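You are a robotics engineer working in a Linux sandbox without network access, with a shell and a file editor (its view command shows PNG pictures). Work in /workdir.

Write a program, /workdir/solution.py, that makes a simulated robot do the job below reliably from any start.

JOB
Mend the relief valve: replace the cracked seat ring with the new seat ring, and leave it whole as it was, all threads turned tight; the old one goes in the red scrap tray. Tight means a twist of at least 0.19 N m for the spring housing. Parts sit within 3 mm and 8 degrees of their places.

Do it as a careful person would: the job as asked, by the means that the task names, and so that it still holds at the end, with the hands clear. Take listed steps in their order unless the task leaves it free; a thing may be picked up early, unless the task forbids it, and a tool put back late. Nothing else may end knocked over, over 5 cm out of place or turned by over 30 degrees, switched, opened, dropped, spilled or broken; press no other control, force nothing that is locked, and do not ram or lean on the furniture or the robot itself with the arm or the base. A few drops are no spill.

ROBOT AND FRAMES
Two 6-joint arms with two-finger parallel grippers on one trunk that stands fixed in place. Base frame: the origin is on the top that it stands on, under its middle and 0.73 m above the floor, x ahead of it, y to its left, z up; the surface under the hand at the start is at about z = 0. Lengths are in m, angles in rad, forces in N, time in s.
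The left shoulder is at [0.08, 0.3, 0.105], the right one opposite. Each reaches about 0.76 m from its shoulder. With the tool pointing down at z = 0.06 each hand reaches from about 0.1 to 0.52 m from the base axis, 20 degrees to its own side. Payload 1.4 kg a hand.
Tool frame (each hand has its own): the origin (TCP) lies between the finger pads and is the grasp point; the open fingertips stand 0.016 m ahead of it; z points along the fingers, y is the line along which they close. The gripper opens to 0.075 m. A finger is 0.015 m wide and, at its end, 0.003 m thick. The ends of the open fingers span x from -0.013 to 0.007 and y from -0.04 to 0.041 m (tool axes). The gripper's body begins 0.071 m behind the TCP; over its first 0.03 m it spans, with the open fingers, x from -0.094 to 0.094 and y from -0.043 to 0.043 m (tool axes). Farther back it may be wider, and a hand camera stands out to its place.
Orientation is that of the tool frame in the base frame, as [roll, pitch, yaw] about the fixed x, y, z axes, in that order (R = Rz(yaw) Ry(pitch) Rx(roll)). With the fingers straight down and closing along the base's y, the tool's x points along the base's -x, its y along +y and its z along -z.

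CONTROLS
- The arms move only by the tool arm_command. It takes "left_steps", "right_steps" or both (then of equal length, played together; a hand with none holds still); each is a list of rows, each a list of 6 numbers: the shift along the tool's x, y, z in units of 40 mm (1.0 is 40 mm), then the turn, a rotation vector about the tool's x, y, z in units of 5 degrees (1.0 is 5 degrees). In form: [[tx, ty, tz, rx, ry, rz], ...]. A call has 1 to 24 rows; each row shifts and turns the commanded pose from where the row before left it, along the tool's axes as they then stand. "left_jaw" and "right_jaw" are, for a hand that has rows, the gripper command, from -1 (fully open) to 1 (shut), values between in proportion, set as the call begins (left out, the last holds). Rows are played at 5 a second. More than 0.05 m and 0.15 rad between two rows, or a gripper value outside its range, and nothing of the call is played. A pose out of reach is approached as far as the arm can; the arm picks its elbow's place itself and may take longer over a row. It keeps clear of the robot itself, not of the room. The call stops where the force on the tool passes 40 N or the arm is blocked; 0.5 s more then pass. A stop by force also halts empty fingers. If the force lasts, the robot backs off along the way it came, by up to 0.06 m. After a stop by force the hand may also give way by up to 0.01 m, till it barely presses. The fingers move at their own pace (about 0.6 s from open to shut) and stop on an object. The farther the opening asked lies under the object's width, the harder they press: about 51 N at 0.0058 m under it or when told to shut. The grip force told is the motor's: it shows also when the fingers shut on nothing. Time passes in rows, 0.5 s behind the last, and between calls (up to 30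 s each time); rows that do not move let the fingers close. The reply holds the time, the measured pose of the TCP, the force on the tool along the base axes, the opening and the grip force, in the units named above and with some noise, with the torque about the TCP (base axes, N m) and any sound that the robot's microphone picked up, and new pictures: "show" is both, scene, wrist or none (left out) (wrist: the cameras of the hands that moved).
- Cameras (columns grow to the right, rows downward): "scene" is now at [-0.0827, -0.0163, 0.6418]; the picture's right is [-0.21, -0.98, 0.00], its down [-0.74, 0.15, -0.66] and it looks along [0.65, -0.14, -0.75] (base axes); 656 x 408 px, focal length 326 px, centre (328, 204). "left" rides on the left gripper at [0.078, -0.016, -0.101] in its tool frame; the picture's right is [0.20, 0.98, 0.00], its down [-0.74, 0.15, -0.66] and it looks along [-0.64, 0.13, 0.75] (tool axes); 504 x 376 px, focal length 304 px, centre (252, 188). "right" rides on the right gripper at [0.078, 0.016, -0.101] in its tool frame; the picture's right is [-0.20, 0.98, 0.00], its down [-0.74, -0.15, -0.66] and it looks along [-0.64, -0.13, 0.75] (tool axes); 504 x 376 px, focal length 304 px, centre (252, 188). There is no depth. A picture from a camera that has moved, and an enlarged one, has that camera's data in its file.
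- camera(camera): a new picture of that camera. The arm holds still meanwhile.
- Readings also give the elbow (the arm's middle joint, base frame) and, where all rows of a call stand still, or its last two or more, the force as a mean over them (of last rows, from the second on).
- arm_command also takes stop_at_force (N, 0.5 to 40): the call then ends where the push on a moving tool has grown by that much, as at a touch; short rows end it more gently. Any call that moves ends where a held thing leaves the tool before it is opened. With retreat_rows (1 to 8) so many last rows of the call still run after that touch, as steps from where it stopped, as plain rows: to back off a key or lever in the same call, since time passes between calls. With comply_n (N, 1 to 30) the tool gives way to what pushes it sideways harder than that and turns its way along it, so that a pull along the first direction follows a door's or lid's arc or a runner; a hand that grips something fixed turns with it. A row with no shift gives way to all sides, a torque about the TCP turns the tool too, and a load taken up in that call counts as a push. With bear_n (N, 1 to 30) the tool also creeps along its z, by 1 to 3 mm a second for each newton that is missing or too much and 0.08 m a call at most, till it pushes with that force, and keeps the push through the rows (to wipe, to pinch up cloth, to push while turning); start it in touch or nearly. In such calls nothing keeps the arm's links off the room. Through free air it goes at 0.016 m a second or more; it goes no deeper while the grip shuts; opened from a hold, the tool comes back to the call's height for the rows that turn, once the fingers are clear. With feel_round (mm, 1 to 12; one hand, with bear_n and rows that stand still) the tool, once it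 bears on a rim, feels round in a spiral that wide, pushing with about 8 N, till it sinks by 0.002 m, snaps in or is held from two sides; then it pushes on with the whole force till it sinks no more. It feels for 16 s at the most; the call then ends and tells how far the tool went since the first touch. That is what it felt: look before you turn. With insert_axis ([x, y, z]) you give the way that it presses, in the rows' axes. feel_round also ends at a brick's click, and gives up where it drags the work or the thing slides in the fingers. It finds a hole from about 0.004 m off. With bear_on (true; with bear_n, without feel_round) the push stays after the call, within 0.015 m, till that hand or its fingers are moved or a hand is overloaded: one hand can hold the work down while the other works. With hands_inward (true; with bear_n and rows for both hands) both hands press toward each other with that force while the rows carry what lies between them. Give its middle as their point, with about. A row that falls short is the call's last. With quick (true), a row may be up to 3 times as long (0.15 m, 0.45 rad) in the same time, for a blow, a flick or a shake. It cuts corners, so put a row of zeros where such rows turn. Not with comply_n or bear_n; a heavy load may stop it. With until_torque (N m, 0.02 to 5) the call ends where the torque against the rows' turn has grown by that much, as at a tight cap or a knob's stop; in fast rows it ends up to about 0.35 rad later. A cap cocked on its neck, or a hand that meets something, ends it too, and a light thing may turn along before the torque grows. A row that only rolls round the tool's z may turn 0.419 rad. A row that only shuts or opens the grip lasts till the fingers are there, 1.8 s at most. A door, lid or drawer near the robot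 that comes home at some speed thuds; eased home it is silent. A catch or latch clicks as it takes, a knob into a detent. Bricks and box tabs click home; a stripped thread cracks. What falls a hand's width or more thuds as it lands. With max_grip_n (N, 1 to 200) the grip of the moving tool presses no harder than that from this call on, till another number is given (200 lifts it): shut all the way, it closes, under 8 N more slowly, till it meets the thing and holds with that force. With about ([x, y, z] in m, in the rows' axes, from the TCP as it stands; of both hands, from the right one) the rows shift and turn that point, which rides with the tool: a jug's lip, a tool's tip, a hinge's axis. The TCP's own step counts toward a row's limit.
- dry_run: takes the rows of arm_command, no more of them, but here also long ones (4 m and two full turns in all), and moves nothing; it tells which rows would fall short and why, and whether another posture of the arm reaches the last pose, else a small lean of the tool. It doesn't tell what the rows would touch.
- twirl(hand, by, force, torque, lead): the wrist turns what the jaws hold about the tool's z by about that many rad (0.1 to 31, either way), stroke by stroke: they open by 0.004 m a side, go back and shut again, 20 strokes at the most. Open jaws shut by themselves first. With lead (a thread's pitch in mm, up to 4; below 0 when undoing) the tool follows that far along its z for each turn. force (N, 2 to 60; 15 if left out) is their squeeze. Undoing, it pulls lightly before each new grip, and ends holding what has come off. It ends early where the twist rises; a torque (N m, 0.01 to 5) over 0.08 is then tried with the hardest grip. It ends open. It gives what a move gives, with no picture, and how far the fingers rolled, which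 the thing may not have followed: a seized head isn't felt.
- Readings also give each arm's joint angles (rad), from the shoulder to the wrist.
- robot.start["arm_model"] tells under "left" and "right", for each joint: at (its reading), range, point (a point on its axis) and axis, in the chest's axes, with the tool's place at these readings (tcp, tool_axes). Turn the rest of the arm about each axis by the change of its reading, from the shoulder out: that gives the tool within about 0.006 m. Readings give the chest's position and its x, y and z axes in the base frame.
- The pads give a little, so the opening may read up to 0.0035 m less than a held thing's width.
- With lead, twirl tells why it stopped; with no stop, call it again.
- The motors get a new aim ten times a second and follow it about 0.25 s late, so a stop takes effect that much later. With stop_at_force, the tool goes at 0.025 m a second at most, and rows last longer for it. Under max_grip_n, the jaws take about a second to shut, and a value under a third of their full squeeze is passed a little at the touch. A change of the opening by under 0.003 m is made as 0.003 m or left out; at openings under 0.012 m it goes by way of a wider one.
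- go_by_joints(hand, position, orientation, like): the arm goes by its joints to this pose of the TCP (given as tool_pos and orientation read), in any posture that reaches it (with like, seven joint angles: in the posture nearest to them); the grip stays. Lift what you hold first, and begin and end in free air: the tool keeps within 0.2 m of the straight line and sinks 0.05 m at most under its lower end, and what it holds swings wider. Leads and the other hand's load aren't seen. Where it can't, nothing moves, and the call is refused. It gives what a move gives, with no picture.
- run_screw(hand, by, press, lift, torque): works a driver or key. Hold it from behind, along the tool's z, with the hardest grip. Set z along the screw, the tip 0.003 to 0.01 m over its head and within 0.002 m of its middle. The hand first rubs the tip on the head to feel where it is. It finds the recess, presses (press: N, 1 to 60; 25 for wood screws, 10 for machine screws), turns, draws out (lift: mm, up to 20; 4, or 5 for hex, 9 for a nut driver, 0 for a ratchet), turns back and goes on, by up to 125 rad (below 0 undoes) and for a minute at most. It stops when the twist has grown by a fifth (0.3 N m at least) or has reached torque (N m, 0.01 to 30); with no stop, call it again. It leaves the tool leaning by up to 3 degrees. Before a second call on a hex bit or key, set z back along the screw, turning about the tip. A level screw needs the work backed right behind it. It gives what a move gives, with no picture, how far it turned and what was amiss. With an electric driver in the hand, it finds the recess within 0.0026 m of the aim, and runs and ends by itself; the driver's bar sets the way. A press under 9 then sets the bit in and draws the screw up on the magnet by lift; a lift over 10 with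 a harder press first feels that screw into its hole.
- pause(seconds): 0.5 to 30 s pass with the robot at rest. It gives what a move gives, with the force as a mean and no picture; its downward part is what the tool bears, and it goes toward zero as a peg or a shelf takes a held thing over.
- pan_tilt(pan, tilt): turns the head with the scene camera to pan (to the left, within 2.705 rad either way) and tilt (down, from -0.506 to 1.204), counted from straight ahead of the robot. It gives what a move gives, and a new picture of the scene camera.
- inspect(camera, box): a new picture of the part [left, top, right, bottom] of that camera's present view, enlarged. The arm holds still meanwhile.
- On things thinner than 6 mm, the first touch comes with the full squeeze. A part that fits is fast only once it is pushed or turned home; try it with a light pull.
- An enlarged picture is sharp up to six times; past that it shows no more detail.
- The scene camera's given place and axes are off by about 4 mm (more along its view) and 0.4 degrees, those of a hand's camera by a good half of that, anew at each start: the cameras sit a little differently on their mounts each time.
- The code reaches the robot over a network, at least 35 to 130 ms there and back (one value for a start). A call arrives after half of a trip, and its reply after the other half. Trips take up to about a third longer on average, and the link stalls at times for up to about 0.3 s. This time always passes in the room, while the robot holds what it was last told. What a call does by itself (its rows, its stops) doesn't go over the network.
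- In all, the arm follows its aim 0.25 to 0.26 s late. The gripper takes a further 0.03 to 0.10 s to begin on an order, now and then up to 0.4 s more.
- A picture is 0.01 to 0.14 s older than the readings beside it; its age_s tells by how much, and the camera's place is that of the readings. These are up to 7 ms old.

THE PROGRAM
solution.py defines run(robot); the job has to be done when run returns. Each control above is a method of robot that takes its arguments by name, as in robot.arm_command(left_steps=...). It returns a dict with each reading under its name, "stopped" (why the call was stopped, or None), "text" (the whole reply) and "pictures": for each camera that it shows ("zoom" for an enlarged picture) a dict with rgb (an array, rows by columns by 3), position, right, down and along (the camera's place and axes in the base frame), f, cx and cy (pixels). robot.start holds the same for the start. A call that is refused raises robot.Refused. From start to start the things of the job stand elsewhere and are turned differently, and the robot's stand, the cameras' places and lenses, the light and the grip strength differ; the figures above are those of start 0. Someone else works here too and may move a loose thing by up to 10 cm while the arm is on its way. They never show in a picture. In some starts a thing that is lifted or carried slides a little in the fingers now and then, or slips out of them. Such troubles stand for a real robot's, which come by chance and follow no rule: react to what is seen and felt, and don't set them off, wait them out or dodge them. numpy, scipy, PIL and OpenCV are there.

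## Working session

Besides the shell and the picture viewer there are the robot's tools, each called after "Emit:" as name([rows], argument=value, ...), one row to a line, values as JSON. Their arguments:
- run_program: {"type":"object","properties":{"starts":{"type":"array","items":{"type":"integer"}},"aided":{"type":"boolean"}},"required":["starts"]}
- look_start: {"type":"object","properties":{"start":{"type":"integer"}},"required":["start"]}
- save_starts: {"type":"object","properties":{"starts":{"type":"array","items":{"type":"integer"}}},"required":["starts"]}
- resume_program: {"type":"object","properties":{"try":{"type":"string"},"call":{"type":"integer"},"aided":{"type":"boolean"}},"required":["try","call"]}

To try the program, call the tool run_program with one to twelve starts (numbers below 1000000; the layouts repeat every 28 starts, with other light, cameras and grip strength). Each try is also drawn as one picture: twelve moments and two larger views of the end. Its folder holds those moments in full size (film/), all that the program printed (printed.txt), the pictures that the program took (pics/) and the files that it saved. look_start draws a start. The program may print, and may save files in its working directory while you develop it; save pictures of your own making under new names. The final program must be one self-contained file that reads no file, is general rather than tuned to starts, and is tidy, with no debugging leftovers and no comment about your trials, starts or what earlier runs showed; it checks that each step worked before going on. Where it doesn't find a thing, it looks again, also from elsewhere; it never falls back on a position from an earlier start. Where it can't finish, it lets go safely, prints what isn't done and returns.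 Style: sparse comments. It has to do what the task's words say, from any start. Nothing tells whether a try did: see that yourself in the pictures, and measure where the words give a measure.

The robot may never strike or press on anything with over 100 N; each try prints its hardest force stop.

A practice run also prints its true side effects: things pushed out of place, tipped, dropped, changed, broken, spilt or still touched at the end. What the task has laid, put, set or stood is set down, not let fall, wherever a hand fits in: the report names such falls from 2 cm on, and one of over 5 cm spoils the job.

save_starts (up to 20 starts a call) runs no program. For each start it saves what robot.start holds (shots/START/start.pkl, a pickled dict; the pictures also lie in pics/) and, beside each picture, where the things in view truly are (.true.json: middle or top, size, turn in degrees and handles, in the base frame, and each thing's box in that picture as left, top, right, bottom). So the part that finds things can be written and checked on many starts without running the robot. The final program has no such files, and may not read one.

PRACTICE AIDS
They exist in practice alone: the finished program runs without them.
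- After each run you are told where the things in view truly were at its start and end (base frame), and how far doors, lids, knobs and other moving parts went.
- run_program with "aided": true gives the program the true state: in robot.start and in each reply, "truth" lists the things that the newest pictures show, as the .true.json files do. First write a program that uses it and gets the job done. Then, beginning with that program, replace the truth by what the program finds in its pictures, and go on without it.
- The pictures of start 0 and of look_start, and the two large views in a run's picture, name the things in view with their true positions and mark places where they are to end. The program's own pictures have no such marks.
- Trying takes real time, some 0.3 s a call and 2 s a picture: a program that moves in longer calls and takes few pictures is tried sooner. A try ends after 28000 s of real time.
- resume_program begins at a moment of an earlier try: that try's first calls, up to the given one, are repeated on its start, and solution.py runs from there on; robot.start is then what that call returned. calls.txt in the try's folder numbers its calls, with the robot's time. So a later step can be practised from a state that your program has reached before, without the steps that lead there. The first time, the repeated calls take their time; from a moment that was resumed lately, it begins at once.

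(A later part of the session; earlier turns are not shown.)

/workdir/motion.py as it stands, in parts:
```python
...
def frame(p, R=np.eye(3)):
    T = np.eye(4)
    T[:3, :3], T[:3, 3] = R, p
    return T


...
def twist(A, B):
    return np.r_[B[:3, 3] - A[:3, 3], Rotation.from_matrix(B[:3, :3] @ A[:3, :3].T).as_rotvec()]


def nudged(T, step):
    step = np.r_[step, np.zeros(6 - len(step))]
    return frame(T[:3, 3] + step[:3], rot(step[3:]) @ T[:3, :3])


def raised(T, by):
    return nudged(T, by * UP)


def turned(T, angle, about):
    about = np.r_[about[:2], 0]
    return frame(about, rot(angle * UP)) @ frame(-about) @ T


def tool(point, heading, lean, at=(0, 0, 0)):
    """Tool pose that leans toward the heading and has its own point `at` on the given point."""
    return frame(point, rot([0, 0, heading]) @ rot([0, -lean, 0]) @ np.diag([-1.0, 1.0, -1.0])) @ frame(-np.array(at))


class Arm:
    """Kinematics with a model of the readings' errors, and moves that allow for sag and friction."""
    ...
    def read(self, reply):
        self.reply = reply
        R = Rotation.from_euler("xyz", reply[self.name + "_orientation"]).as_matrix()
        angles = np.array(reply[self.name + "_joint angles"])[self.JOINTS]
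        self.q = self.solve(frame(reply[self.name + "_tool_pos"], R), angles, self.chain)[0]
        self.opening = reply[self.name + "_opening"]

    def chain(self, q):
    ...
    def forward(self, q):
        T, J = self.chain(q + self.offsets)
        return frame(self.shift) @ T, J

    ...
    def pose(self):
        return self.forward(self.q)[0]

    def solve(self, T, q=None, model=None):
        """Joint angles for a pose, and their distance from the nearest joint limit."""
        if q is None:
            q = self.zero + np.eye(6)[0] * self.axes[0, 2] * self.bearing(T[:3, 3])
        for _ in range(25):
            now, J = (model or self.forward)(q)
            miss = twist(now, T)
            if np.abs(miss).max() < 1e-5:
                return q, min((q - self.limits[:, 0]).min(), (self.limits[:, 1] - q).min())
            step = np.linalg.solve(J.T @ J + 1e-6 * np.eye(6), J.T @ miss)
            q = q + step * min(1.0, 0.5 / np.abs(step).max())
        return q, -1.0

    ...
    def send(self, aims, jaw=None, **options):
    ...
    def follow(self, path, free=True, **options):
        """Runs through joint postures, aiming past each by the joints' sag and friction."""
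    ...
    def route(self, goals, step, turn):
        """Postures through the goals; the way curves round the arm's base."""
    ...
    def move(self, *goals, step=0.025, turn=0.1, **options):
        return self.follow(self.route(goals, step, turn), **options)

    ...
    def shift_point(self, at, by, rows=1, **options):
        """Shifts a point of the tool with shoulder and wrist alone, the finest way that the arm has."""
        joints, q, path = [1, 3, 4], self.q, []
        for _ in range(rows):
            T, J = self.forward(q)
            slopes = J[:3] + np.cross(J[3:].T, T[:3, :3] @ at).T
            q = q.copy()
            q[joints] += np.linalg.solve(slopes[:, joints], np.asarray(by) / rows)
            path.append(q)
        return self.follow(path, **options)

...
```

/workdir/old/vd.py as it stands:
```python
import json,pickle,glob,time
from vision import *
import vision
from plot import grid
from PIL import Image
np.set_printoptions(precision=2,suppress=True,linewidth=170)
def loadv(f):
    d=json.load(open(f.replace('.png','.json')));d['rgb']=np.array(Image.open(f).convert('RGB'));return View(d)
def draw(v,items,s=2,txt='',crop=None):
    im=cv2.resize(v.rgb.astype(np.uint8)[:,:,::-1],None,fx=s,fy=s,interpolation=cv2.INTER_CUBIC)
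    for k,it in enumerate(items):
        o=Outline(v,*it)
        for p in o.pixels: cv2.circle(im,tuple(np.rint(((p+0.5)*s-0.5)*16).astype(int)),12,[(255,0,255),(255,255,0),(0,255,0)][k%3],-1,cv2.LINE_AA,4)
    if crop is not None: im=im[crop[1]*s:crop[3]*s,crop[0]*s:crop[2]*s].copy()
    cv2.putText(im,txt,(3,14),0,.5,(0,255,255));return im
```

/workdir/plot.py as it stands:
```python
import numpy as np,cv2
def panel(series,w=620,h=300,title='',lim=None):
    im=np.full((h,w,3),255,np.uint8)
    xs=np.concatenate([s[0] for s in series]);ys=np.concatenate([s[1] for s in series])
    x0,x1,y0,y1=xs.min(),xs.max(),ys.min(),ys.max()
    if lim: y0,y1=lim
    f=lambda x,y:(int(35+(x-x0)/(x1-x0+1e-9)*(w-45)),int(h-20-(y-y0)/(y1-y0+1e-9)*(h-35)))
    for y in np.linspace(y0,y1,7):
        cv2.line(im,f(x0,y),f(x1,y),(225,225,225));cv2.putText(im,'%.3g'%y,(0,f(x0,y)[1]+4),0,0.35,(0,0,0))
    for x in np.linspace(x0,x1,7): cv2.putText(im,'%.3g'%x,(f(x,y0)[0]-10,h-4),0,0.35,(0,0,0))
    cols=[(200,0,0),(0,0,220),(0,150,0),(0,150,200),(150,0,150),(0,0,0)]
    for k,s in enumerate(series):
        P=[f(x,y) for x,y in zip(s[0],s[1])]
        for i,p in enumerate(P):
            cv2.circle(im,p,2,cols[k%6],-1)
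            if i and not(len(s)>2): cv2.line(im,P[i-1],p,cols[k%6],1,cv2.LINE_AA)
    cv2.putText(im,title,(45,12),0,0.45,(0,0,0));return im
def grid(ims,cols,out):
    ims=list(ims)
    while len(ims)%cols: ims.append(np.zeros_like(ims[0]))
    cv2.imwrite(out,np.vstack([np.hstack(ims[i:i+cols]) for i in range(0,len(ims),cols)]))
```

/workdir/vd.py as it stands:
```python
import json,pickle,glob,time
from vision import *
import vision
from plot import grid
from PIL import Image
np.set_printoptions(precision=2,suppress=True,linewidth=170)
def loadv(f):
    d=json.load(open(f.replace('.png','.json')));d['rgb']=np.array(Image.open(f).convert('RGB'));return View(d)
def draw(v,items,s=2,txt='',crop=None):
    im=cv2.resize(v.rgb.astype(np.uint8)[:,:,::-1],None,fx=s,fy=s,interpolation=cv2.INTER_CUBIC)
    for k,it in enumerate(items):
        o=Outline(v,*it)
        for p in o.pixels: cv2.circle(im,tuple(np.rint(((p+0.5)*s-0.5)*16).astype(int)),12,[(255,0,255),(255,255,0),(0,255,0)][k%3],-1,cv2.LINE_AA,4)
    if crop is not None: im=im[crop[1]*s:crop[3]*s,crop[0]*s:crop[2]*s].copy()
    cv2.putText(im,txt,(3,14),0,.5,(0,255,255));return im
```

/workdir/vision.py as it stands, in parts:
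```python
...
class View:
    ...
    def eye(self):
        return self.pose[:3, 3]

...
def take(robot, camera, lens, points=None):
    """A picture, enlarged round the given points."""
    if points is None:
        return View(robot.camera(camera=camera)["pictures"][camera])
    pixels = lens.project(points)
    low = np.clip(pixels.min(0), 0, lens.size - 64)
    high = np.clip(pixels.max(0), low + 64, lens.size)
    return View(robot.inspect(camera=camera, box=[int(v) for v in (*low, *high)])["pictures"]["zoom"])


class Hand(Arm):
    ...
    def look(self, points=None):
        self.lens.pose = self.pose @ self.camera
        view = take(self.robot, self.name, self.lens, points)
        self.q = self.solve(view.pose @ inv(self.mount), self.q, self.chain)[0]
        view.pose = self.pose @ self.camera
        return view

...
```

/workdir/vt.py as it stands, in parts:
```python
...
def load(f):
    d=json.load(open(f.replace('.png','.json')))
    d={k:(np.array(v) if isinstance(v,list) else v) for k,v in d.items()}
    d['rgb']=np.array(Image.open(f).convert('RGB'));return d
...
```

View /workdir/tmp/m.png

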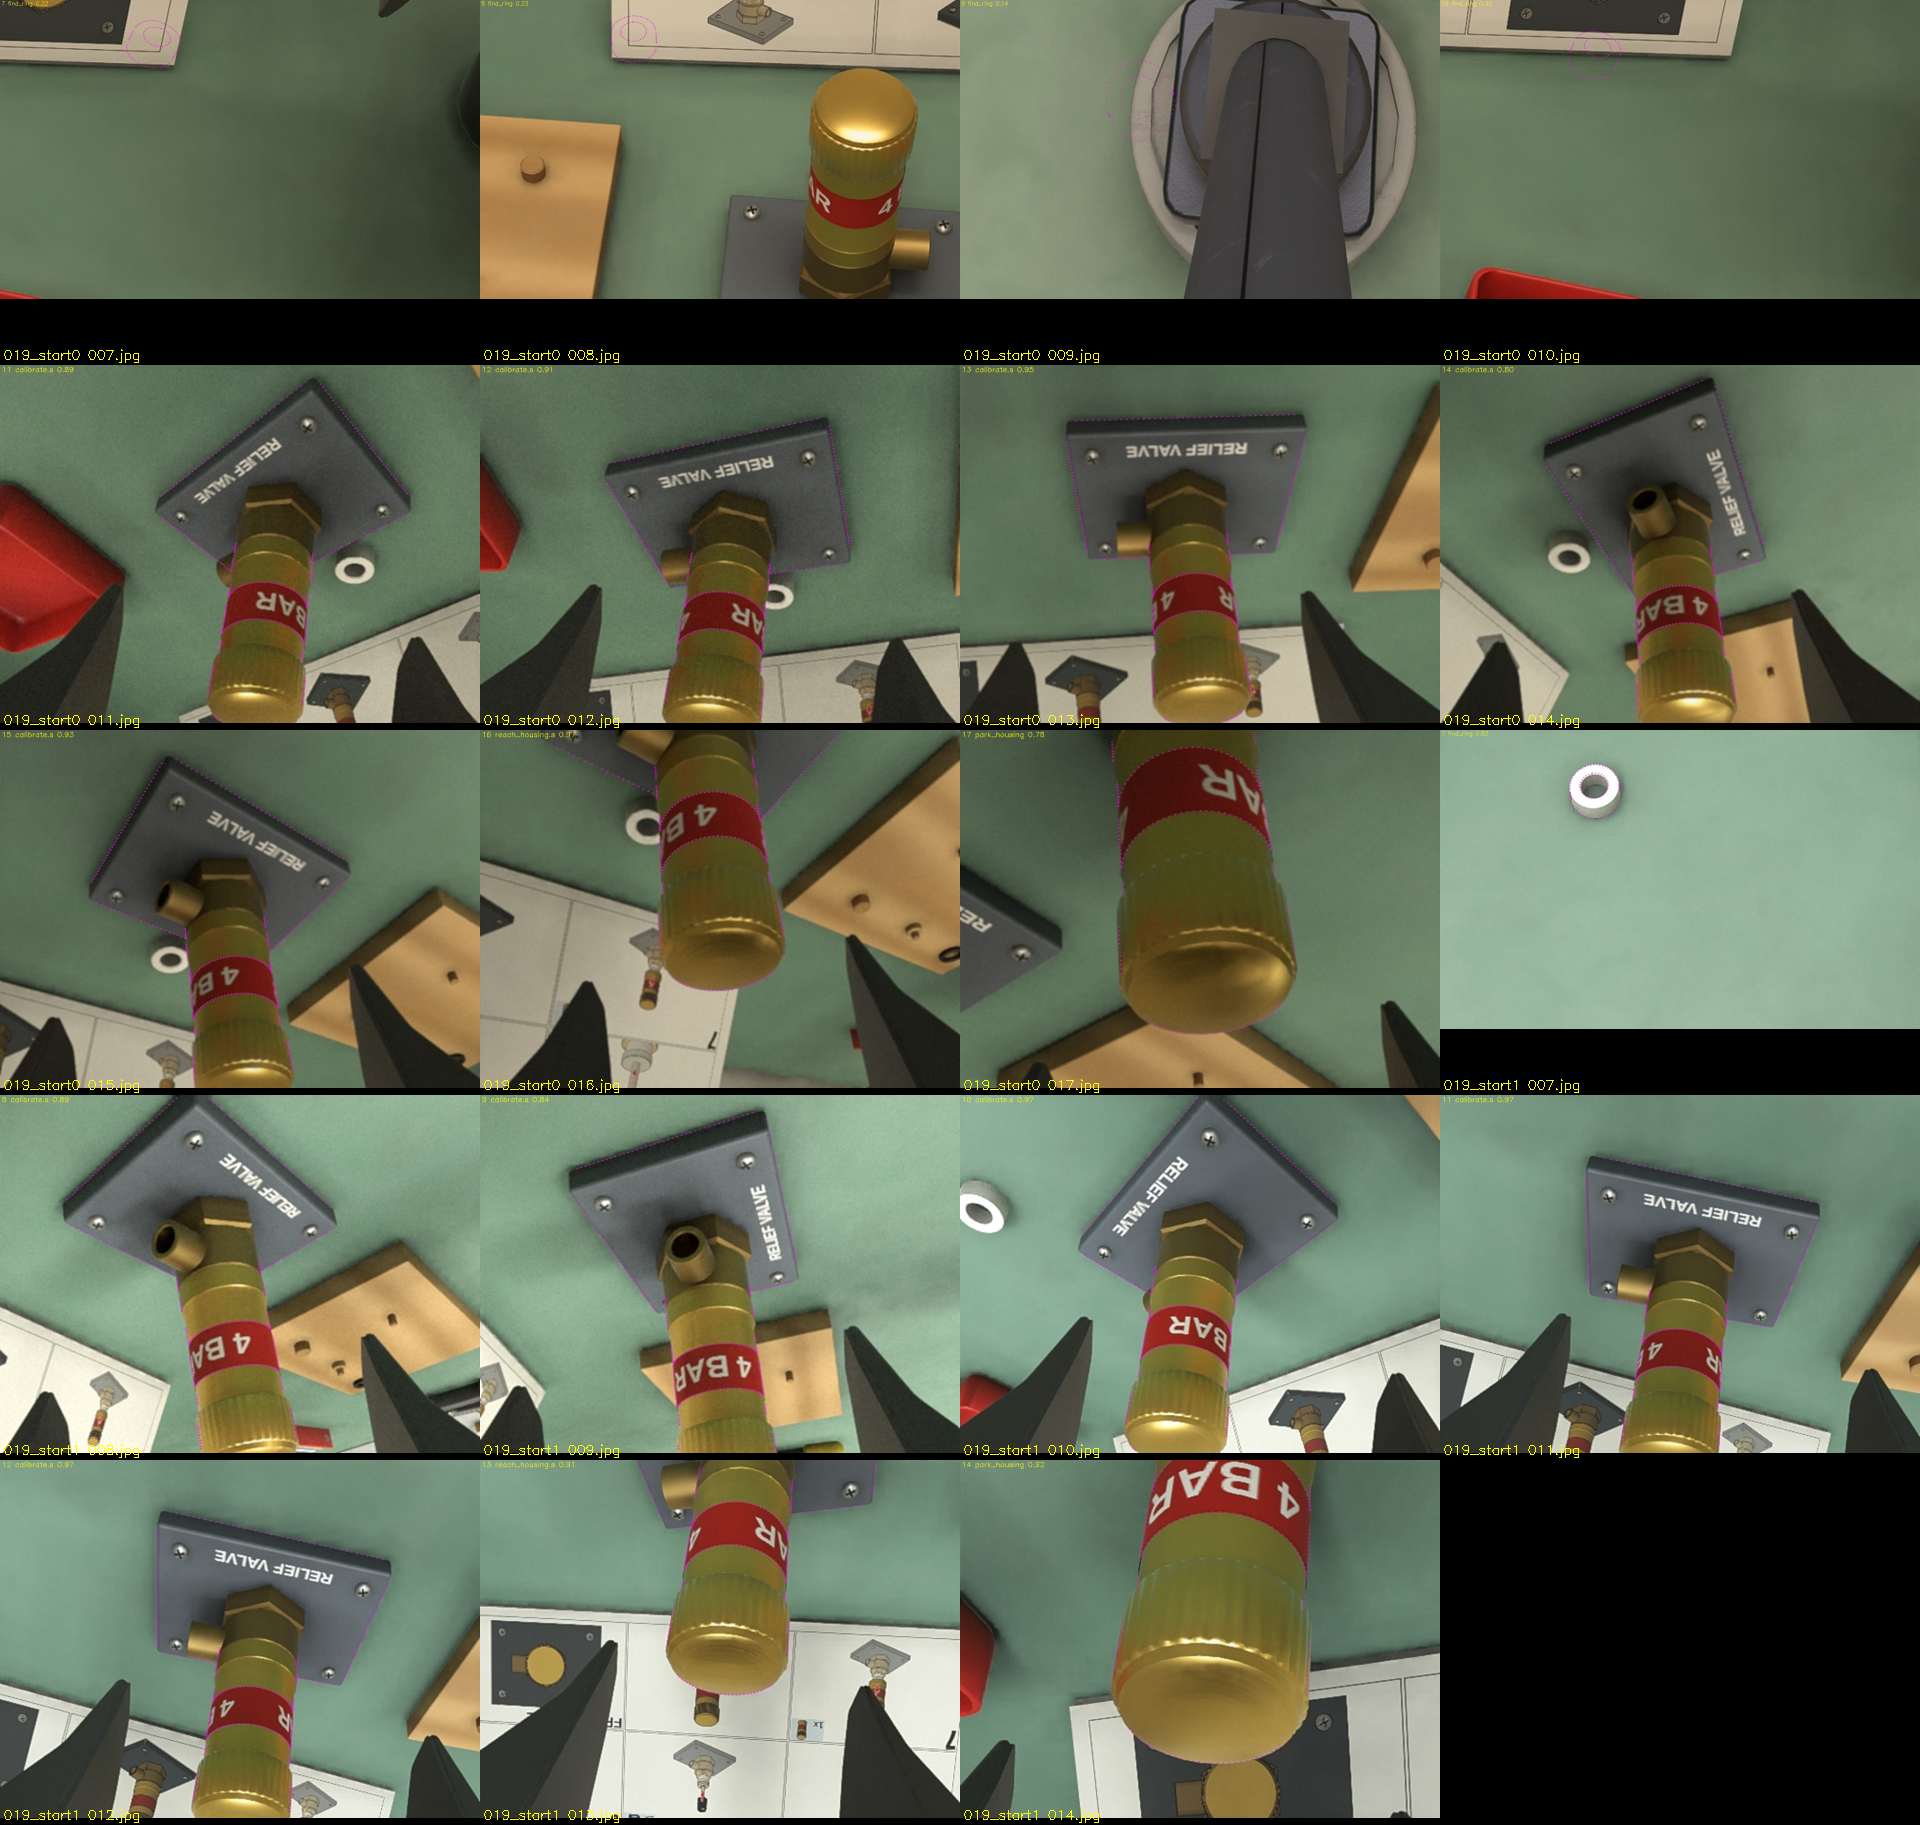

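```bash
cd /workdir; cat > mot.py <<'E'
import sys,pickle,glob
from vd import *
np.set_printoptions(precision=1,suppress=True,linewidth=200,formatter={'float':lambda x:'%5.1f'%x})
d=glob.glob('runs/'+sys.argv[1]+'*')[0];lo,hi=(int(x) for x in sys.argv[2:4])
J,_=pickle.load(open(sorted(glob.glob(d+'/cp_*.pkl'))[0] if glob.glob(d+'/cp_*.pkl') else glob.glob('runs/019*/cp_prepare.pkl')[0],'rb'))
for m in pickle.load(open(d+'/mot.pkl','rb')):
    if not lo<=m['n']<=hi: continue
    h=J.hands[m['h']=='right']
    if m['free'] is None: print(m['n'],m['h'][0],'jaw %.1f'%(m['op']*1e3),'moved',twist(h.chain(m['q0'])[0],h.chain(m['q'])[0])*1e3,'F',m['F'],'Mz',m['M'][2]);continue
    print(m['n'],m['h'][0],'F' if m['free'] else 'c','%4.0f'%(np.abs(m['q']-m['q0']).max()*1e3),'qerr',(m['q']-m['want'])*1e3,'xyz',twist(h.chain(m['want'])[0],h.chain(m['q'])[0])[:3]*1e3,'lead',(m['aims'][-1]-m['q'])*1e3,'Fz',m['F'][2],'Mz',m['M'][2])
E
python mot.py 019_start1 0 45;python mot.py 019_start1 76 100
```

```text
4 l F  551 qerr [  8.6   5.2  -9.9  12.7   3.0   3.1] xyz [  0.5  -2.3   0.8] lead [-12.6 -12.7  15.9 -20.7   4.5  -8.6] Fz 3.8 Mz 0.07
6 r F  561 qerr [ -0.3   4.8  -6.4   6.5  -0.4  -1.7] xyz [  0.0  -0.1   0.2] lead [ -3.7 -12.3  12.4 -14.5   7.9  -3.8] Fz 3.6 Mz -0.05
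10 r F 1039 qerr [ -3.0   1.1  -9.6   6.5   1.5   4.5] xyz [  1.4  -0.2   2.3] lead [  7.3 -13.5  22.0 -21.1   6.4   2.7] Fz 2.6 Mz 0.0
12 r F  553 qerr [  6.2  -3.4   8.2 -11.1   3.3   2.1] xyz [ -1.2   1.9  -0.6] lead [ -6.9 -10.1  13.8  -9.9 -10.4 -10.3] Fz 1.6 Mz 0.0
14 r F  853 qerr [ -0.1   1.3  -1.7  -4.9   2.4  -5.5] xyz [  1.6  -0.7   0.4] lead [ -6.7 -11.4  15.5  11.0   2.2   6.1] Fz 3.2 Mz 0.02
15 l F  923 qerr [-12.6   1.5  -0.4  -9.5  -1.4  -3.3] xyz [  2.9   2.5   0.1] lead [  7.9 -14.2  16.3   4.7  -9.1  -5.3] Fz -0.3 Mz 0.07
17 l F 1604 qerr [  1.3  -9.0  11.0  -2.4  -7.0  -4.3] xyz [ -2.4   0.3  -1.4] lead [  6.6   9.8  -6.7   7.2  12.9  10.1] Fz 0.0 Mz -0.09
19 l F   35 qerr [  6.6   3.1  -0.8   3.5   0.9   3.5] xyz [ -1.1  -0.8  -0.5] lead [  0.0   6.7  -5.9   3.7  12.1   6.6] Fz -3.6 Mz -0.06
21 l F  661 qerr [-10.3  -7.7  18.5  -3.6   1.3  -6.2] xyz [ -1.6   4.3  -3.6] lead [  5.7  16.0 -24.7  -7.0  -3.8   3.5] Fz -4.3 Mz 0.12
23 l F  190 qerr [  4.3  -3.1  -8.9   0.8   2.4   3.4] xyz [  1.3  -1.7   3.7] lead [  9.4  19.1  -3.8  -7.8  -6.2  11.1] Fz 2.4 Mz 0.04
24 l jaw 75.0 moved [ -0.2  -0.1   0.0   0.7   1.9  -0.0] F [-1.3, 0.0, 1.7] Mz -0.02
25 l F 1726 qerr [  8.2   9.8  -8.1   2.4   4.9   8.6] xyz [  0.4  -1.8  -0.8] lead [  1.2   9.4  -7.7   5.8   3.9  -8.6] Fz -3.2 Mz 0.08
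26 l jaw 44.4 moved [ -2.6   1.4  -0.0   4.4  13.8  -1.8] F [-4.4, 2.0, -0.3] Mz 0.12
28 l c 3448 qerr [ -4.1  -4.6   6.9  -2.0  -1.7 -11.7] xyz [ -1.2   1.7  -0.5] lead [ -2.6  14.0 -14.6   7.8  -9.4  14.2] Fz -1.2 Mz -0.07
29 l jaw 75.0 moved [  0.4   0.2   0.1   1.0  -0.3   8.0] F [-3.7, 2.7, -2.5] Mz -0.01
31 l F 3460 qerr [ -2.5  -5.0   9.1  -8.9  -1.8   0.9] xyz [  0.0   0.4  -0.9] lead [  3.8  14.4 -16.9  14.8   5.7  -9.5] Fz -2.2 Mz 0.06
32 l jaw 43.8 moved [ -1.4   0.7  -0.7   6.0  15.1  -5.8] F [0.3, 0.8, 0.3] Mz 0.06
34 l c 3468 qerr [ -1.6   0.7   0.1   7.0  -9.1  -1.5] xyz [ -2.1  -0.0  -0.5] lead [ -2.7  13.7 -16.9   7.8  -0.2   3.1] Fz -5.0 Mz -0.08
35 l jaw 75.0 moved [  0.5   0.2   0.1  -0.6  -1.7   1.1] F [-2.5, 1.3, -1.4] Mz 0.02
37 l F 3467 qerr [  1.3  -0.4   2.8  -1.6   1.7  -4.4] xyz [ -0.2  -0.1  -0.6] lead [  2.5  14.8 -19.7  16.4   4.0  -5.1] Fz 0.8 Mz 0.04
38 l jaw 44.0 moved [ -1.2   1.2  -0.1   3.5  11.3  -0.6] F [0.7, 0.1, 0.1] Mz 0.0
40 l c 3468 qerr [ -6.0   1.8  -4.2  10.2 -13.3  -3.6] xyz [ -1.8   0.5   0.2] lead [  0.5  13.0 -15.5   6.2   2.3   9.5] Fz -2.5 Mz -0.1
41 l jaw 75.0 moved [  0.4   0.3   0.0   0.0  -0.0   1.0] F [-4.5, 2.8, -3.3] Mz 0.0
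43 l F 3455 qerr [  3.8   2.2  -5.4   3.1  -1.4   4.6] xyz [ -0.2  -1.4   0.8] lead [ -1.3  12.6 -14.3  13.3   5.4  -9.7] Fz -2.3 Mz 0.03
44 l jaw 44.0 moved [ -2.0   1.0  -0.0   2.8  12.5  -2.1] F [-1.3, 0.1, -0.2] Mz 0.03
76 l jaw 74.6 moved [  0.2   0.1  -0.1   2.9   0.0   1.3] F [2.9, -0.8, 0.8] Mz -0.05
77 l F    0 qerr [ -5.0   1.5  -3.6  10.3 -12.8  -7.8] xyz [ -1.5   0.3   0.1] lead [  7.4 -11.9   9.9 -19.9  16.5  14.0] Fz 1.7 Mz -0.04
78 l F   13 qerr [ -1.9  -0.1  -3.4   8.2   0.4   2.0] xyz [ -0.8   0.9   0.6] lead [  6.7 -11.1  11.5 -23.0   9.7   8.1] Fz 1.9 Mz -0.11
79 l F   12 qerr [ -2.3   0.3  -1.4  -4.1  -1.3  -4.1] xyz [  1.4   0.1   0.6] lead [  8.1 -11.4  11.2 -14.8  11.0   2.2] Fz 2.5 Mz 0.0
80 l F    5 qerr [ -5.7  -3.2   3.7  -3.1  -1.5   1.1] xyz [  0.3   1.3  -0.1] lead [ 12.6  -8.2   6.8   2.2  11.4  10.0] Fz 0.2 Mz 0.01
81 l jaw 43.3 moved [ -0.5  -1.4   0.0   1.7  -0.6  -5.1] F [1.5, 0.3, 0.1] Mz 0.0
82 l c   47 qerr [ -2.8  10.3  16.7  -8.2  -2.7   1.7] xyz [ -1.1   0.8  -7.6] lead [  9.2  -6.4 -20.1   8.9  12.1   8.2] Fz -6.7 Mz 0.05
83 l F   69 qerr [  1.3   3.0  15.1   2.1  -1.2   5.9] xyz [ -3.4   0.6  -5.7] lead [  8.5 -14.1 -18.4  -1.4  11.9   4.7] Fz -7.1 Mz -0.05
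84 l F  151 qerr [ -4.5   4.9   3.7   3.5  -0.1  -5.9] xyz [ -0.3   1.9  -2.7] lead [  5.0  -4.1 -22.1  -4.9  12.0  -0.4] Fz -7.9 Mz -0.01
85 l F  169 qerr [  2.8  -4.7   7.3  -0.5   1.6  -3.1] xyz [ -1.6   0.2  -0.9] lead [ 10.2   0.7 -29.5  -4.4  10.4  13.7] Fz -6.6 Mz -0.04
86 l F  494 qerr [  5.5   8.5 -28.3  24.4   0.1   5.1] xyz [ -0.3  -2.9   4.2] lead [  4.7  -7.8  10.8 -44.9  -3.1  -2.4] Fz 0.1 Mz 0.07
87 l F   67 qerr [ -4.4   1.7   8.8  -4.0  -3.9   2.0] xyz [ -0.5   1.8  -3.1] lead [  1.1 -24.5   2.1 -40.9   0.8  -4.4] Fz 0.4 Mz 0.05
88 l F    6 qerr [  1.4   2.0   8.3  -5.6   0.8   0.9] xyz [ -1.1   0.4  -3.0] lead [  7.6 -26.5 -18.3 -19.3  11.1  -5.3] Fz -4.8 Mz 0.0
89 l F    6 qerr [ -3.1   2.2   6.2  -3.9  -4.7  -2.3] xyz [ -0.3   1.0  -2.5] lead [  3.5 -27.7 -20.3 -18.1   1.2  -2.6] Fz -4.9 Mz 0.03
90 l F    7 qerr [  2.1   1.4   2.0  -3.5   2.6  -0.4] xyz [ -0.1  -0.4  -0.9] lead [  7.8 -28.0 -19.2 -16.6  11.3   7.7] Fz -6.2 Mz 0.0
91 l c    9 qerr [  0.6  -9.3  -1.2  -8.4   2.9   0.2] xyz [  2.0  -1.5   4.4] lead [  7.2  -3.0 -18.0 -26.0   8.4   7.5] Fz -5.0 Mz -0.02
92 l jaw 75.0 moved [  1.8  -1.7   0.9  -8.8  -8.4  -0.9] F [-2.9, 2.1, -2.1] Mz 0.01
93 l F  133 qerr [ -1.6 -15.5  -5.4 -32.4   0.8  -3.0] xyz [  6.9  -5.0   9.6] lead [  2.5 -11.8 -12.8  14.1  -3.3  10.5] Fz -3.5 Mz 0.02
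95 l F 1300 qerr [  8.6  15.5 -31.7  12.0   5.5   2.7] xyz [  4.3   0.7   4.9] lead [ -6.1 -27.3  30.9   2.1  -8.8  -3.1] Fz 1.4 Mz 0.08
```

```bash
cd /workdir; cat > tmp/m1.py <<'E'
import sys;sys.path.insert(0,'/workdir')
from vd import *
from plot import *
ims=[]
for d in sys.argv[1:]:
  M=pickle.load(open(d+'/mot.pkl','rb'))
  for h in('left','right'):
    ms=[m for m in M if m['h']==h and m['free']]
    if len(ms)<10: continue
    for j in range(6):
        S=[[[],[],0] for _ in range(4)]
        for m in ms:
            A=np.r_[m['a0'][j],m['aims'][:,j]];da=A[-1]-A[-2]
            if abs(m['q'][j]-m['q0'][j])<0.003 or abs(da)<1e-3: continue
            k=(da>0)+2*(m['op']<0.06)
            S[k][0].append(m['n']);S[k][1].append((A[-1]-m['q'][j])*1e3)
        ims.append(panel([(np.array(a),np.array(b),0) for a,b,_ in S if a],320,260,'%s %s j%d'%(d[5:],h,j),(-45,45)))
grid(ims,6,'tmp/m.png')
E
python tmp/m1.py runs/019_start0 runs/019_start1
```

```text
(no output)
```

View /workdir/tmp/m.png

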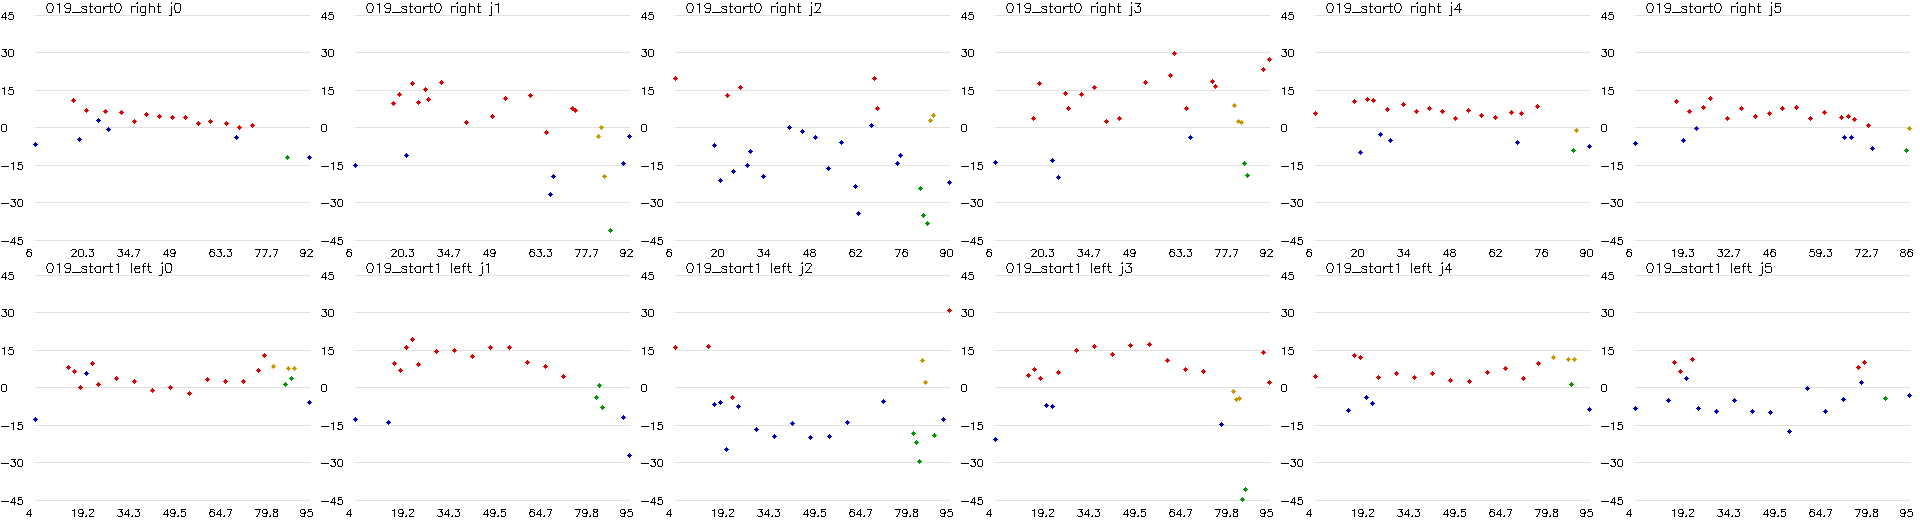

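```bash
cd /workdir; python mot.py 019_start0 26 82 | cut -c1-170; grep -v "^\[" runs/019_start0/calls.txt | sed -n 28,50p
```

```text
26 r F  168 qerr [ -2.5   7.5 -21.6   6.8  -1.3   2.5] xyz [  3.1   2.1   3.7] lead [  2.6  10.0  16.0 -19.9  -2.8   8.1] Fz 2.8 Mz -0.02
27 r jaw 75.1 moved [  0.0  -0.1  -0.0  -0.0   0.0   0.0] F [-0.4, 0.9, 0.9] Mz -0.01
28 r F 1473 qerr [  4.2  -5.2  19.1 -17.5   4.9  -3.5] xyz [ -0.6   0.5  -2.8] lead [  6.4  15.1 -15.1  13.6   7.4  11.6] Fz -4.5 Mz 0.08
29 r F   25 qerr [ -0.8   4.0  -5.4   6.0  -2.5  -1.2] xyz [ -0.2  -0.1  -0.2] lead [ -0.7  11.1  -9.6   7.6  -5.2  12.8] Fz -2.7 Mz 0.02
30 r jaw 44.4 moved [ -1.0  -1.1   0.4  -3.7   2.7  -9.0] F [-2.1, -3.4, -0.6] Mz 0.01
31 r c 2963 qerr [  2.0   4.0  -2.7   9.8   5.7   3.7] xyz [ -1.4  -1.4  -1.1] lead [ -3.1   9.1  -9.7   0.8 -12.1  -2.5] Fz -1.3 Mz -0.1
32 r jaw 74.5 moved [  0.6   0.3  -0.3  -1.0   1.5   0.9] F [-4.3, -2.0, -2.3] Mz -0.02
33 r F 2965 qerr [  1.0  -4.8   7.1  -2.4  -0.8   8.7] xyz [ -0.8  -0.1  -0.0] lead [  5.8  18.0 -19.4  13.0   9.4   3.4] Fz -4.3 Mz 0.05
34 r jaw 43.5 moved [ -0.3  -1.1  -0.2  -9.5   4.5   1.6] F [-2.5, -5.2, -0.3] Mz 0.07
35 r c 2969 qerr [  5.6   4.9  -2.4   9.6   4.8  -4.2] xyz [ -2.2  -0.1  -1.4] lead [ -7.7  13.0 -17.1   3.4 -10.4  -3.4] Fz -3.0 Mz 0.02
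36 r jaw 75.1 moved [  0.4  -0.5   0.2  -0.0   0.0  -2.0] F [-4.8, -2.7, -2.3] Mz 0.0
37 r F 2958 qerr [  3.4   4.0  -1.8  -3.1   3.1  -4.1] xyz [  0.2   1.4  -0.9] lead [  2.5  14.0 -17.7  16.1   6.3   7.5] Fz -1.0 Mz 0.09
38 r jaw 44.7 moved [ -1.9  -2.1   0.2 -14.6   6.7  -2.8] F [-2.7, -4.4, -0.8] Mz 0.01
39 r c 2956 qerr [  1.9   3.0   2.6   5.1   0.7   3.7] xyz [ -1.9  -0.8  -1.8] lead [ -7.4  11.0 -20.2  11.0  -9.5  -7.2] Fz -2.3 Mz -0.13
40 r jaw 74.5 moved [  2.0   0.4   1.8   4.9  -7.3  -1.7] F [-3.3, -1.8, -1.3] Mz -0.01
41 r F 2958 qerr [ -2.7  11.9 -17.6  13.6  -1.2   3.0] xyz [  1.2   0.1   0.0] lead [  5.2   2.0  -0.0   2.5   7.5   4.6] Fz -2.2 Mz 0.02
42 r jaw 44.4 moved [ -1.5  -1.7   0.1  -5.4   5.1  -0.1] F [-0.5, -1.2, 0.1] Mz -0.01
43 r c 2946 qerr [  3.2  -9.0  17.8 -11.4  -5.2  15.5] xyz [ -3.0   0.3  -1.0] lead [ -6.0  11.0 -17.8  13.9  -2.4 -21.9] Fz -4.1 Mz -0.11
44 r jaw 75.1 moved [  1.0   0.7   1.1   0.5  -0.7   2.5] F [-4.5, -2.6, -3.1] Mz -0.08
45 r F 2945 qerr [  0.8  -3.7   1.7  -1.2   0.9  -0.9] xyz [ -0.2  -0.0   0.9] lead [  4.4   5.7  -1.7   3.7   6.6   5.5] Fz -4.5 Mz 0.07
46 r jaw 43.5 moved [ -1.0  -0.8  -0.2  -5.4   3.9   1.2] F [-0.7, -2.5, 0.9] Mz 0.03
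47 r c 2951 qerr [  1.5  -7.0  11.9  -3.9  -5.4   6.2] xyz [ -2.6  -0.2  -0.2] lead [ -5.1  12.7 -13.6   7.6  -3.1 -11.7] Fz -1.1 Mz -0.01
48 r jaw 75.1 moved [  1.1   0.9   0.4   1.5  -2.2  -0.4] F [-4.4, -3.1, -2.9] Mz -0.04
49 r F 2949 qerr [  0.5   1.4   2.4  -4.9   3.1  -2.2] xyz [  0.7   0.3  -1.0] lead [  3.9   4.3  -4.1   8.6   3.5   7.6] Fz -4.2 Mz 0.08
50 r jaw 44.7 moved [ -1.3  -1.7   0.4  -6.4   7.1   1.0] F [0.0, -0.8, 1.1] Mz -0.04
51 r c 2938 qerr [  4.7  -9.8  22.2 -15.8  -0.1  16.3] xyz [ -2.8   0.1  -2.0] lead [ -8.8  14.1 -26.3  24.4 -11.5 -19.7] Fz -3.6 Mz -0.06
52 r jaw 74.5 moved [  1.0   1.2   1.7   2.3  -1.6   7.6] F [-4.2, -1.5, -2.5] Mz -0.06
53 r F 2950 qerr [ -0.0  -7.3  12.3  -9.4  -3.2  -0.3] xyz [ -0.7  -0.0  -0.5] lead [  3.9  11.6 -16.4  18.0   6.7   7.9] Fz -5.0 Mz 0.06
54 r jaw 44.7 moved [ -0.8  -0.8  -0.8  -7.9   3.3  -6.5] F [-3.4, -5.2, -0.2] Mz 0.02
55 r c 2968 qerr [  2.6   6.8  -0.3   9.9   0.3  -1.0] xyz [ -2.3  -0.7  -2.5] lead [ -6.7   4.8 -16.1   8.1  -8.7  -2.1] Fz -2.8 Mz -0.1
56 r jaw 74.5 moved [  0.2   0.2   0.2   0.5  -0.7   3.5] F [-4.3, -0.4, -2.4] Mz 0.03
57 r F 2967 qerr [  2.4   5.8 -10.5  11.1   1.7   4.3] xyz [ -0.5   0.4   0.5] lead [  1.5   5.8  -5.9   6.9   5.0   3.6] Fz -4.5 Mz 0.02
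58 r jaw 43.5 moved [ -1.0  -1.0   0.1  -6.7   4.9   0.5] F [-0.9, -1.6, 0.1] Mz 0.05
59 r c 2963 qerr [ -0.1  -2.7   7.0   1.7  -3.7  -0.2] xyz [ -1.9  -0.8  -0.6] lead [ -6.4   8.5 -12.9   5.2  -6.3  -7.2] Fz -0.2 Mz -0.09
60 r jaw 75.1 moved [  0.5  -0.3   0.2   1.0  -1.5  -1.0] F [-3.5, -1.1, -0.9] Mz -0.03
61 r F 2956 qerr [ -1.1  -6.9  17.9 -13.8   0.9  -2.5] xyz [ -0.0  -0.9  -1.9] lead [  2.6  12.7 -23.7  20.7   4.0   6.1] Fz -4.8 Mz 0.05
62 r F    7 qerr [  1.4  -6.5  10.7  -8.7  -1.2   0.1] xyz [ -0.7   0.3  -0.3] lead [  1.2  19.2 -34.4  29.4  -9.8   6.1] Fz -2.5 Mz 0.05
63 r jaw 44.7 moved [ -1.1  -0.8  -0.5  -7.6  11.7  -0.5] F [-1.6, -2.8, -0.8] Mz -0.02
64 r c 2956 qerr [  2.5   4.7  -0.2   7.3   4.7   2.1] xyz [ -1.5  -1.0  -1.9] lead [ -8.6  11.2 -28.9  17.7 -15.1  -7.0] Fz -3.1 Mz -0.03
65 r jaw 74.5 moved [  0.5   0.1   0.7   3.3  -3.1   2.6] F [-4.4, -2.0, -2.6] Mz -0.04
66 r F 2962 qerr [  0.1  18.1 -29.8  17.5  -1.4   2.0] xyz [  1.5   2.2   0.8] lead [  1.7  -2.1   0.7   7.6   6.0   4.1] Fz -4.7 Mz 0.05
67 r F   23 qerr [ -0.2   9.9  -6.7  -4.3   1.1  -2.7] xyz [  1.9   1.8  -1.9] lead [  1.9 -27.0  19.4  -4.1   4.9  -4.2] Fz 0.1 Mz 0.0
68 r F   15 qerr [  2.2  -2.3   8.5  -2.4  -3.5   1.2] xyz [ -1.9   0.1  -1.4] lead [ -0.3 -19.7   7.6  12.2  -6.0   4.3] Fz 3.3 Mz 0.06
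69 r F    5 qerr [ -2.2  -1.2   8.9  -2.0   1.6  -2.1] xyz [ -0.1  -1.9  -1.8] lead [ -4.0  -4.7  -9.0  13.0   5.6  -4.1] Fz 0.9 Mz -0.04
70 r F    5 qerr [  3.0  -1.3   6.9   0.4  -0.4   2.9] xyz [ -1.8  -0.2  -1.3] lead [ -0.2  -4.0 -11.4  11.6  -8.2   3.0] Fz -2.7 Mz 0.04
71 r jaw 44.4 moved [ -0.4  -0.3   0.1  -1.5   1.1  -0.8] F [-0.9, -3.6, 0.2] Mz 0.01
72 r c 2960 qerr [  1.4  -3.5  13.5  -4.8   1.3   2.4] xyz [ -1.7  -1.0  -2.2] lead [ -8.0  -1.2 -21.5  16.6  -9.7  -8.9] Fz 0.5 Mz -0.04
73 r jaw 74.5 moved [  1.9   0.4   2.3   5.9  -3.4  -0.3] F [-7.5, -3.5, -5.1] Mz -0.04
74 r F 2963 qerr [  0.5 -12.2   6.5  -6.6  -1.7   3.6] xyz [ -0.3   0.4   2.8] lead [  0.8   7.5 -14.5  18.4   8.3   0.9] Fz -0.1 Mz 0.09
75 r F   13 qerr [  0.5   0.6  -3.1   1.9   1.1  -1.6] xyz [  0.1   0.1   0.6] lead [  0.3   7.0 -11.4  16.4   7.2  -8.5] Fz -1.9 Mz -0.03
76 r jaw 43.5 moved [ -0.6  -1.0   0.3  -8.8   3.8   5.0] F [-3.1, -3.7, -0.1] Mz -0.01
77 r c 1467 qerr [ -1.0   3.8  -5.8   4.5  -1.9   5.7] xyz [  0.2   0.4   0.2] lead [ -6.1 -11.6   4.9  -3.1  -5.4 -15.0] Fz 0.1 Mz -0.1
78 r jaw 75.1 moved [ -0.0  -0.1   0.0   0.1  -2.7   3.1] F [1.5, 2.6, 1.3] Mz -0.02
79 r jaw 43.2 moved [  1.5   0.0   0.3   3.5  -3.6   7.0] F [1.8, 1.9, 1.2] Mz -0.02
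80 r c   46 qerr [  1.2  12.9  14.9  -9.7   2.2   0.2] xyz [ -0.4  -0.2  -8.8] lead [ -4.2  -5.6 -27.8  27.1  -3.4  -2.4] Fz -6.4 Mz 0.0
81 r F   80 qerr [ -2.7   6.2  11.3   8.5  -2.0  -0.5] xyz [ -2.3  -3.3  -6.3] lead [ -4.5 -14.0 -24.3   8.9  -5.3  -1.9] Fz -7.5 Mz -0.07
82 r F  154 qerr [  1.8   4.6  11.0   6.5   4.4  -2.0] xyz [ -2.1  -2.2  -5.5] lead [  1.8  -3.5 -35.2   2.4   5.3   3.7] Fz -7.9 Mz 0.04
28 32.3 s arm_command
29 33.1 s arm_command
30 35.8 s arm_command
31 41.0 s arm_command
32 42.1 s arm_command
33 47.1 s arm_command
34 49.9 s arm_command
35 54.9 s arm_command
36 56.0 s arm_command
37 61.0 s arm_command
38 63.7 s arm_command
39 68.7 s arm_command
40 69.8 s arm_command
41 74.8 s arm_command
42 77.6 s arm_command
43 82.6 s arm_command
44 83.7 s arm_command
45 88.7 s arm_command
46 91.5 s arm_command
47 96.4 s arm_command
48 97.6 s arm_command
49 102.5 s arm_command
50 105.3 s arm_command
```

```bash
cd /workdir; python - <<'E'
s=open('/workdir/motion.py').read()
s=s.replace('''        angles = np.array(reply[self.name + "_joint angles"])[self.JOINTS]
        self.q = self.solve(frame(reply[self.name + "_tool_pos"], R), angles, self.chain)[0]
        self.opening = reply[self.name + "_opening"]
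''','''        self.q = np.array(reply[self.name + "_joint angles"])[self.JOINTS]
        self.agree(frame(reply[self.name + "_tool_pos"], R))
        self.opening = reply[self.name + "_opening"]

    def agree(self, told):
        """Sharpens the joint angles with a reading of the tool's pose."""
        T, J = self.chain(self.q)
        weighted = J.T * np.repeat([100.0, 6.0], 3)
        self.q = self.q + np.linalg.solve(weighted @ J + np.eye(6), weighted @ twist(T, told))
''')
s=s.replace("def solve(self, T, q=None, model=None):","def solve(self, T, q=None):").replace("(model or self.forward)(q)","self.forward(q)")
open('/workdir/motion.py','w').write(s)
s=open('/workdir/vision.py').read()
s=s.replace("self.q = self.solve(view.pose @ inv(self.mount), self.q, self.chain)[0]","self.agree(view.pose @ inv(self.mount))")
s=s.replace('''    low = np.clip(pixels.min(0), 0, lens.size - 64)
    high = np.clip(pixels.max(0), low + 64, lens.size)
''','''    low, high = np.clip(pixels.min(0), 0, lens.size), np.clip(pixels.max(0), 0, lens.size)
    size = lens.size * max(((high - low) / lens.size).max(), 1 / 6)
    low = np.clip((low + high - size) / 2, 0, lens.size - size)
    high = low + size
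''')
open('/workdir/vision.py','w').write(s)
E
cat > solution.py <<'E'
import sys,pickle
sys.path.insert(0,'/workdir')
from motion import *
def run(robot):
    rng=np.random.default_rng(1);log=[]
    for name in('left','right'):
        a=Arm(robot,name);a.DRAG=np.array([6,11,11,11,8,6.5])*1e-3
        s=np.sign(a.base[1])
        for r,lean,z in((0.3,0.45,0.12),(0.42,0.45,0.12),(0.52,0.6,0.11)):
            b=-s*0.45
            C=tool([*(a.base+r*np.array([np.cos(b),np.sin(b)])),z+0.06*(r>0.5)*0],b,lean)
            C=nudged(C,[0,0,0.0]);C=turned(C,s*0.3*0,a.base)
            if name=='left' and robot.start['pictures']: pass
            C=turned(C,s*1.0,a.base) if name=='left' else turned(C,-0.35,a.base)
            if name=='right' and r>0.45: continue
            C=raised(C,0.03)
            for i in range(36):
                size=(0.02,0.004,0.002,0.001)[i%4]
                d=rng.normal(size=6)*size*np.array([1,1,0.5,2,2,2])
                goal=nudged(C if i%4==0 else a.pose,d)
                q0,a0=a.q.copy(),a.aim.copy();path=a.route([goal],0.025,0.1)
                a.follow(path,free=False);q1=a.q.copy();ja=np.array(a.reply[name+'_joint angles'])[a.JOINTS]
                if i%12==0: a.send([a.aim])
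                log.append(dict(h=name,r=r,i=i,q0=q0,a0=a0,path=path,aim=a.aim.copy(),q=q1,q2=a.q.copy(),ja=ja,J=a.chain(q1)[1]))
        a.move(tool([0.3,0.3*s,0.17],0,0.3),free=False)
    pickle.dump(log,open('log.pkl','wb'))
E
```

```text
(no output)
```

Emit:
run_program(starts=[1,3,6])

```text
start 1: the program ran to its end; ended at 170 s after 197 calls; force stops 0; side effects: none; picture: runs/020_start1/film.png
truly, at the start (base frame, m): new seat ring middle [0.235, 0.106, 0.006], turned 126.0 degrees; spring housing middle [0.33, 0.18, 0.097], turned -90.0 degrees; scrap top [0.329, -0.14, 0.004], turned -97.0 degrees; ear defenders middle [0.42, -0.31, 0.041], turned -78.0 degrees; small parts board middle [0.34, 0.4, 0.015], turned -90.0 degrees; red scrap tray middle [0.329, -0.14, 0.018], turned -97.0 degrees; relief valve leaflet middle [0.56, 0.105, 0.133], turned -101.0 degrees; hex key set middle [0.54, 0.6, 0.014], turned -80.0 degrees; spring clamp middle [0.369, 0.7, 0.012], turned -20.0 degrees
truly, at the end (base frame, m): new seat ring middle [0.235, 0.106, 0.006], turned 126.0 degrees; spring housing middle [0.33, 0.18, 0.097], turned -90.0 degrees; scrap top [0.329, -0.14, 0.004], turned -97.0 degrees; ear defenders middle [0.42, -0.31, 0.041], turned -78.0 degrees; small parts board middle [0.34, 0.4, 0.015], turned -90.0 degrees; red scrap tray middle [0.329, -0.14, 0.018], turned -97.0 degrees; relief valve leaflet middle [0.56, 0.105, 0.133], turned -101.0 degrees; hex key set middle [0.54, 0.6, 0.014], turned -80.0 degrees; spring clamp middle [0.369, 0.7, 0.012], turned -20.0 degrees

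start 3: the program ran to its end; ended at 181 s after 197 calls; force stops 0; side effects: none; picture: runs/020_start3/film.png
truly, at the start (base frame, m): new seat ring middle [0.262, 0.027, 0.006], turned 68.0 degrees; spring housing middle [0.33, 0.18, 0.097], turned -90.0 degrees; scrap top [0.372, -0.132, 0.004], turned -67.0 degrees; ear defenders middle [0.42, -0.31, 0.041], turned -78.0 degrees; small parts board middle [0.34, 0.4, 0.015], turned -90.0 degrees; red scrap tray middle [0.372, -0.132, 0.018], turned -67.0 degrees; relief valve leaflet middle [0.604, 0.085, 0.133], turned -85.0 degrees; hex key set middle [0.54, 0.6, 0.014], turned -80.0 degrees; spring clamp middle [0.369, 0.7, 0.012], turned -20.0 degrees
truly, at the end (base frame, m): new seat ring middle [0.262, 0.027, 0.006], turned 68.0 degrees; spring housing middle [0.33, 0.18, 0.097], turned -90.0 degrees; scrap top [0.372, -0.132, 0.004], turned -67.0 degrees; ear defenders middle [0.42, -0.31, 0.041], turned -78.0 degrees; small parts board middle [0.34, 0.4, 0.015], turned -90.0 degrees; red scrap tray middle [0.372, -0.132, 0.018], turned -67.0 degrees; relief valve leaflet middle [0.604, 0.085, 0.133], turned -85.0 degrees; hex key set middle [0.54, 0.6, 0.014], turned -80.0 degrees; spring clamp middle [0.369, 0.7, 0.012], turned -20.0 degrees

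start 6: the program ran to its end; ended at 191 s after 197 calls; force stops 0; side effects: none; picture: runs/020_start6/film.png
truly, at the start (base frame, m): new seat ring middle [0.227, 0.238, 0.006], turned -133.0 degrees; spring housing middle [0.33, 0.18, 0.097], turned -90.0 degrees; scrap top [0.343, -0.117, 0.004], turned -64.0 degrees; ear defenders middle [0.42, -0.31, 0.041], turned -78.0 degrees; small parts board middle [0.34, 0.4, 0.015], turned -90.0 degrees; red scrap tray middle [0.343, -0.117, 0.018], turned -64.0 degrees; relief valve leaflet middle [0.592, 0.071, 0.133], turned -99.0 degrees; hex key set middle [0.54, 0.6, 0.014], turned -80.0 degrees; spring clamp middle [0.369, 0.7, 0.012], turned -20.0 degrees
truly, at the end (base frame, m): new seat ring middle [0.227, 0.238, 0.006], turned -133.0 degrees; spring housing middle [0.33, 0.18, 0.097], turned -90.0 degrees; scrap top [0.343, -0.117, 0.004], turned -64.0 degrees; ear defenders middle [0.42, -0.31, 0.041], turned -78.0 degrees; small parts board middle [0.34, 0.4, 0.015], turned -90.0 degrees; red scrap tray middle [0.343, -0.117, 0.018], turned -64.0 degrees; relief valve leaflet middle [0.592, 0.071, 0.133], turned -99.0 degrees; hex key set middle [0.54, 0.6, 0.014], turned -80.0 degrees; spring clamp middle [0.369, 0.7, 0.012], turned -20.0 degrees
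```

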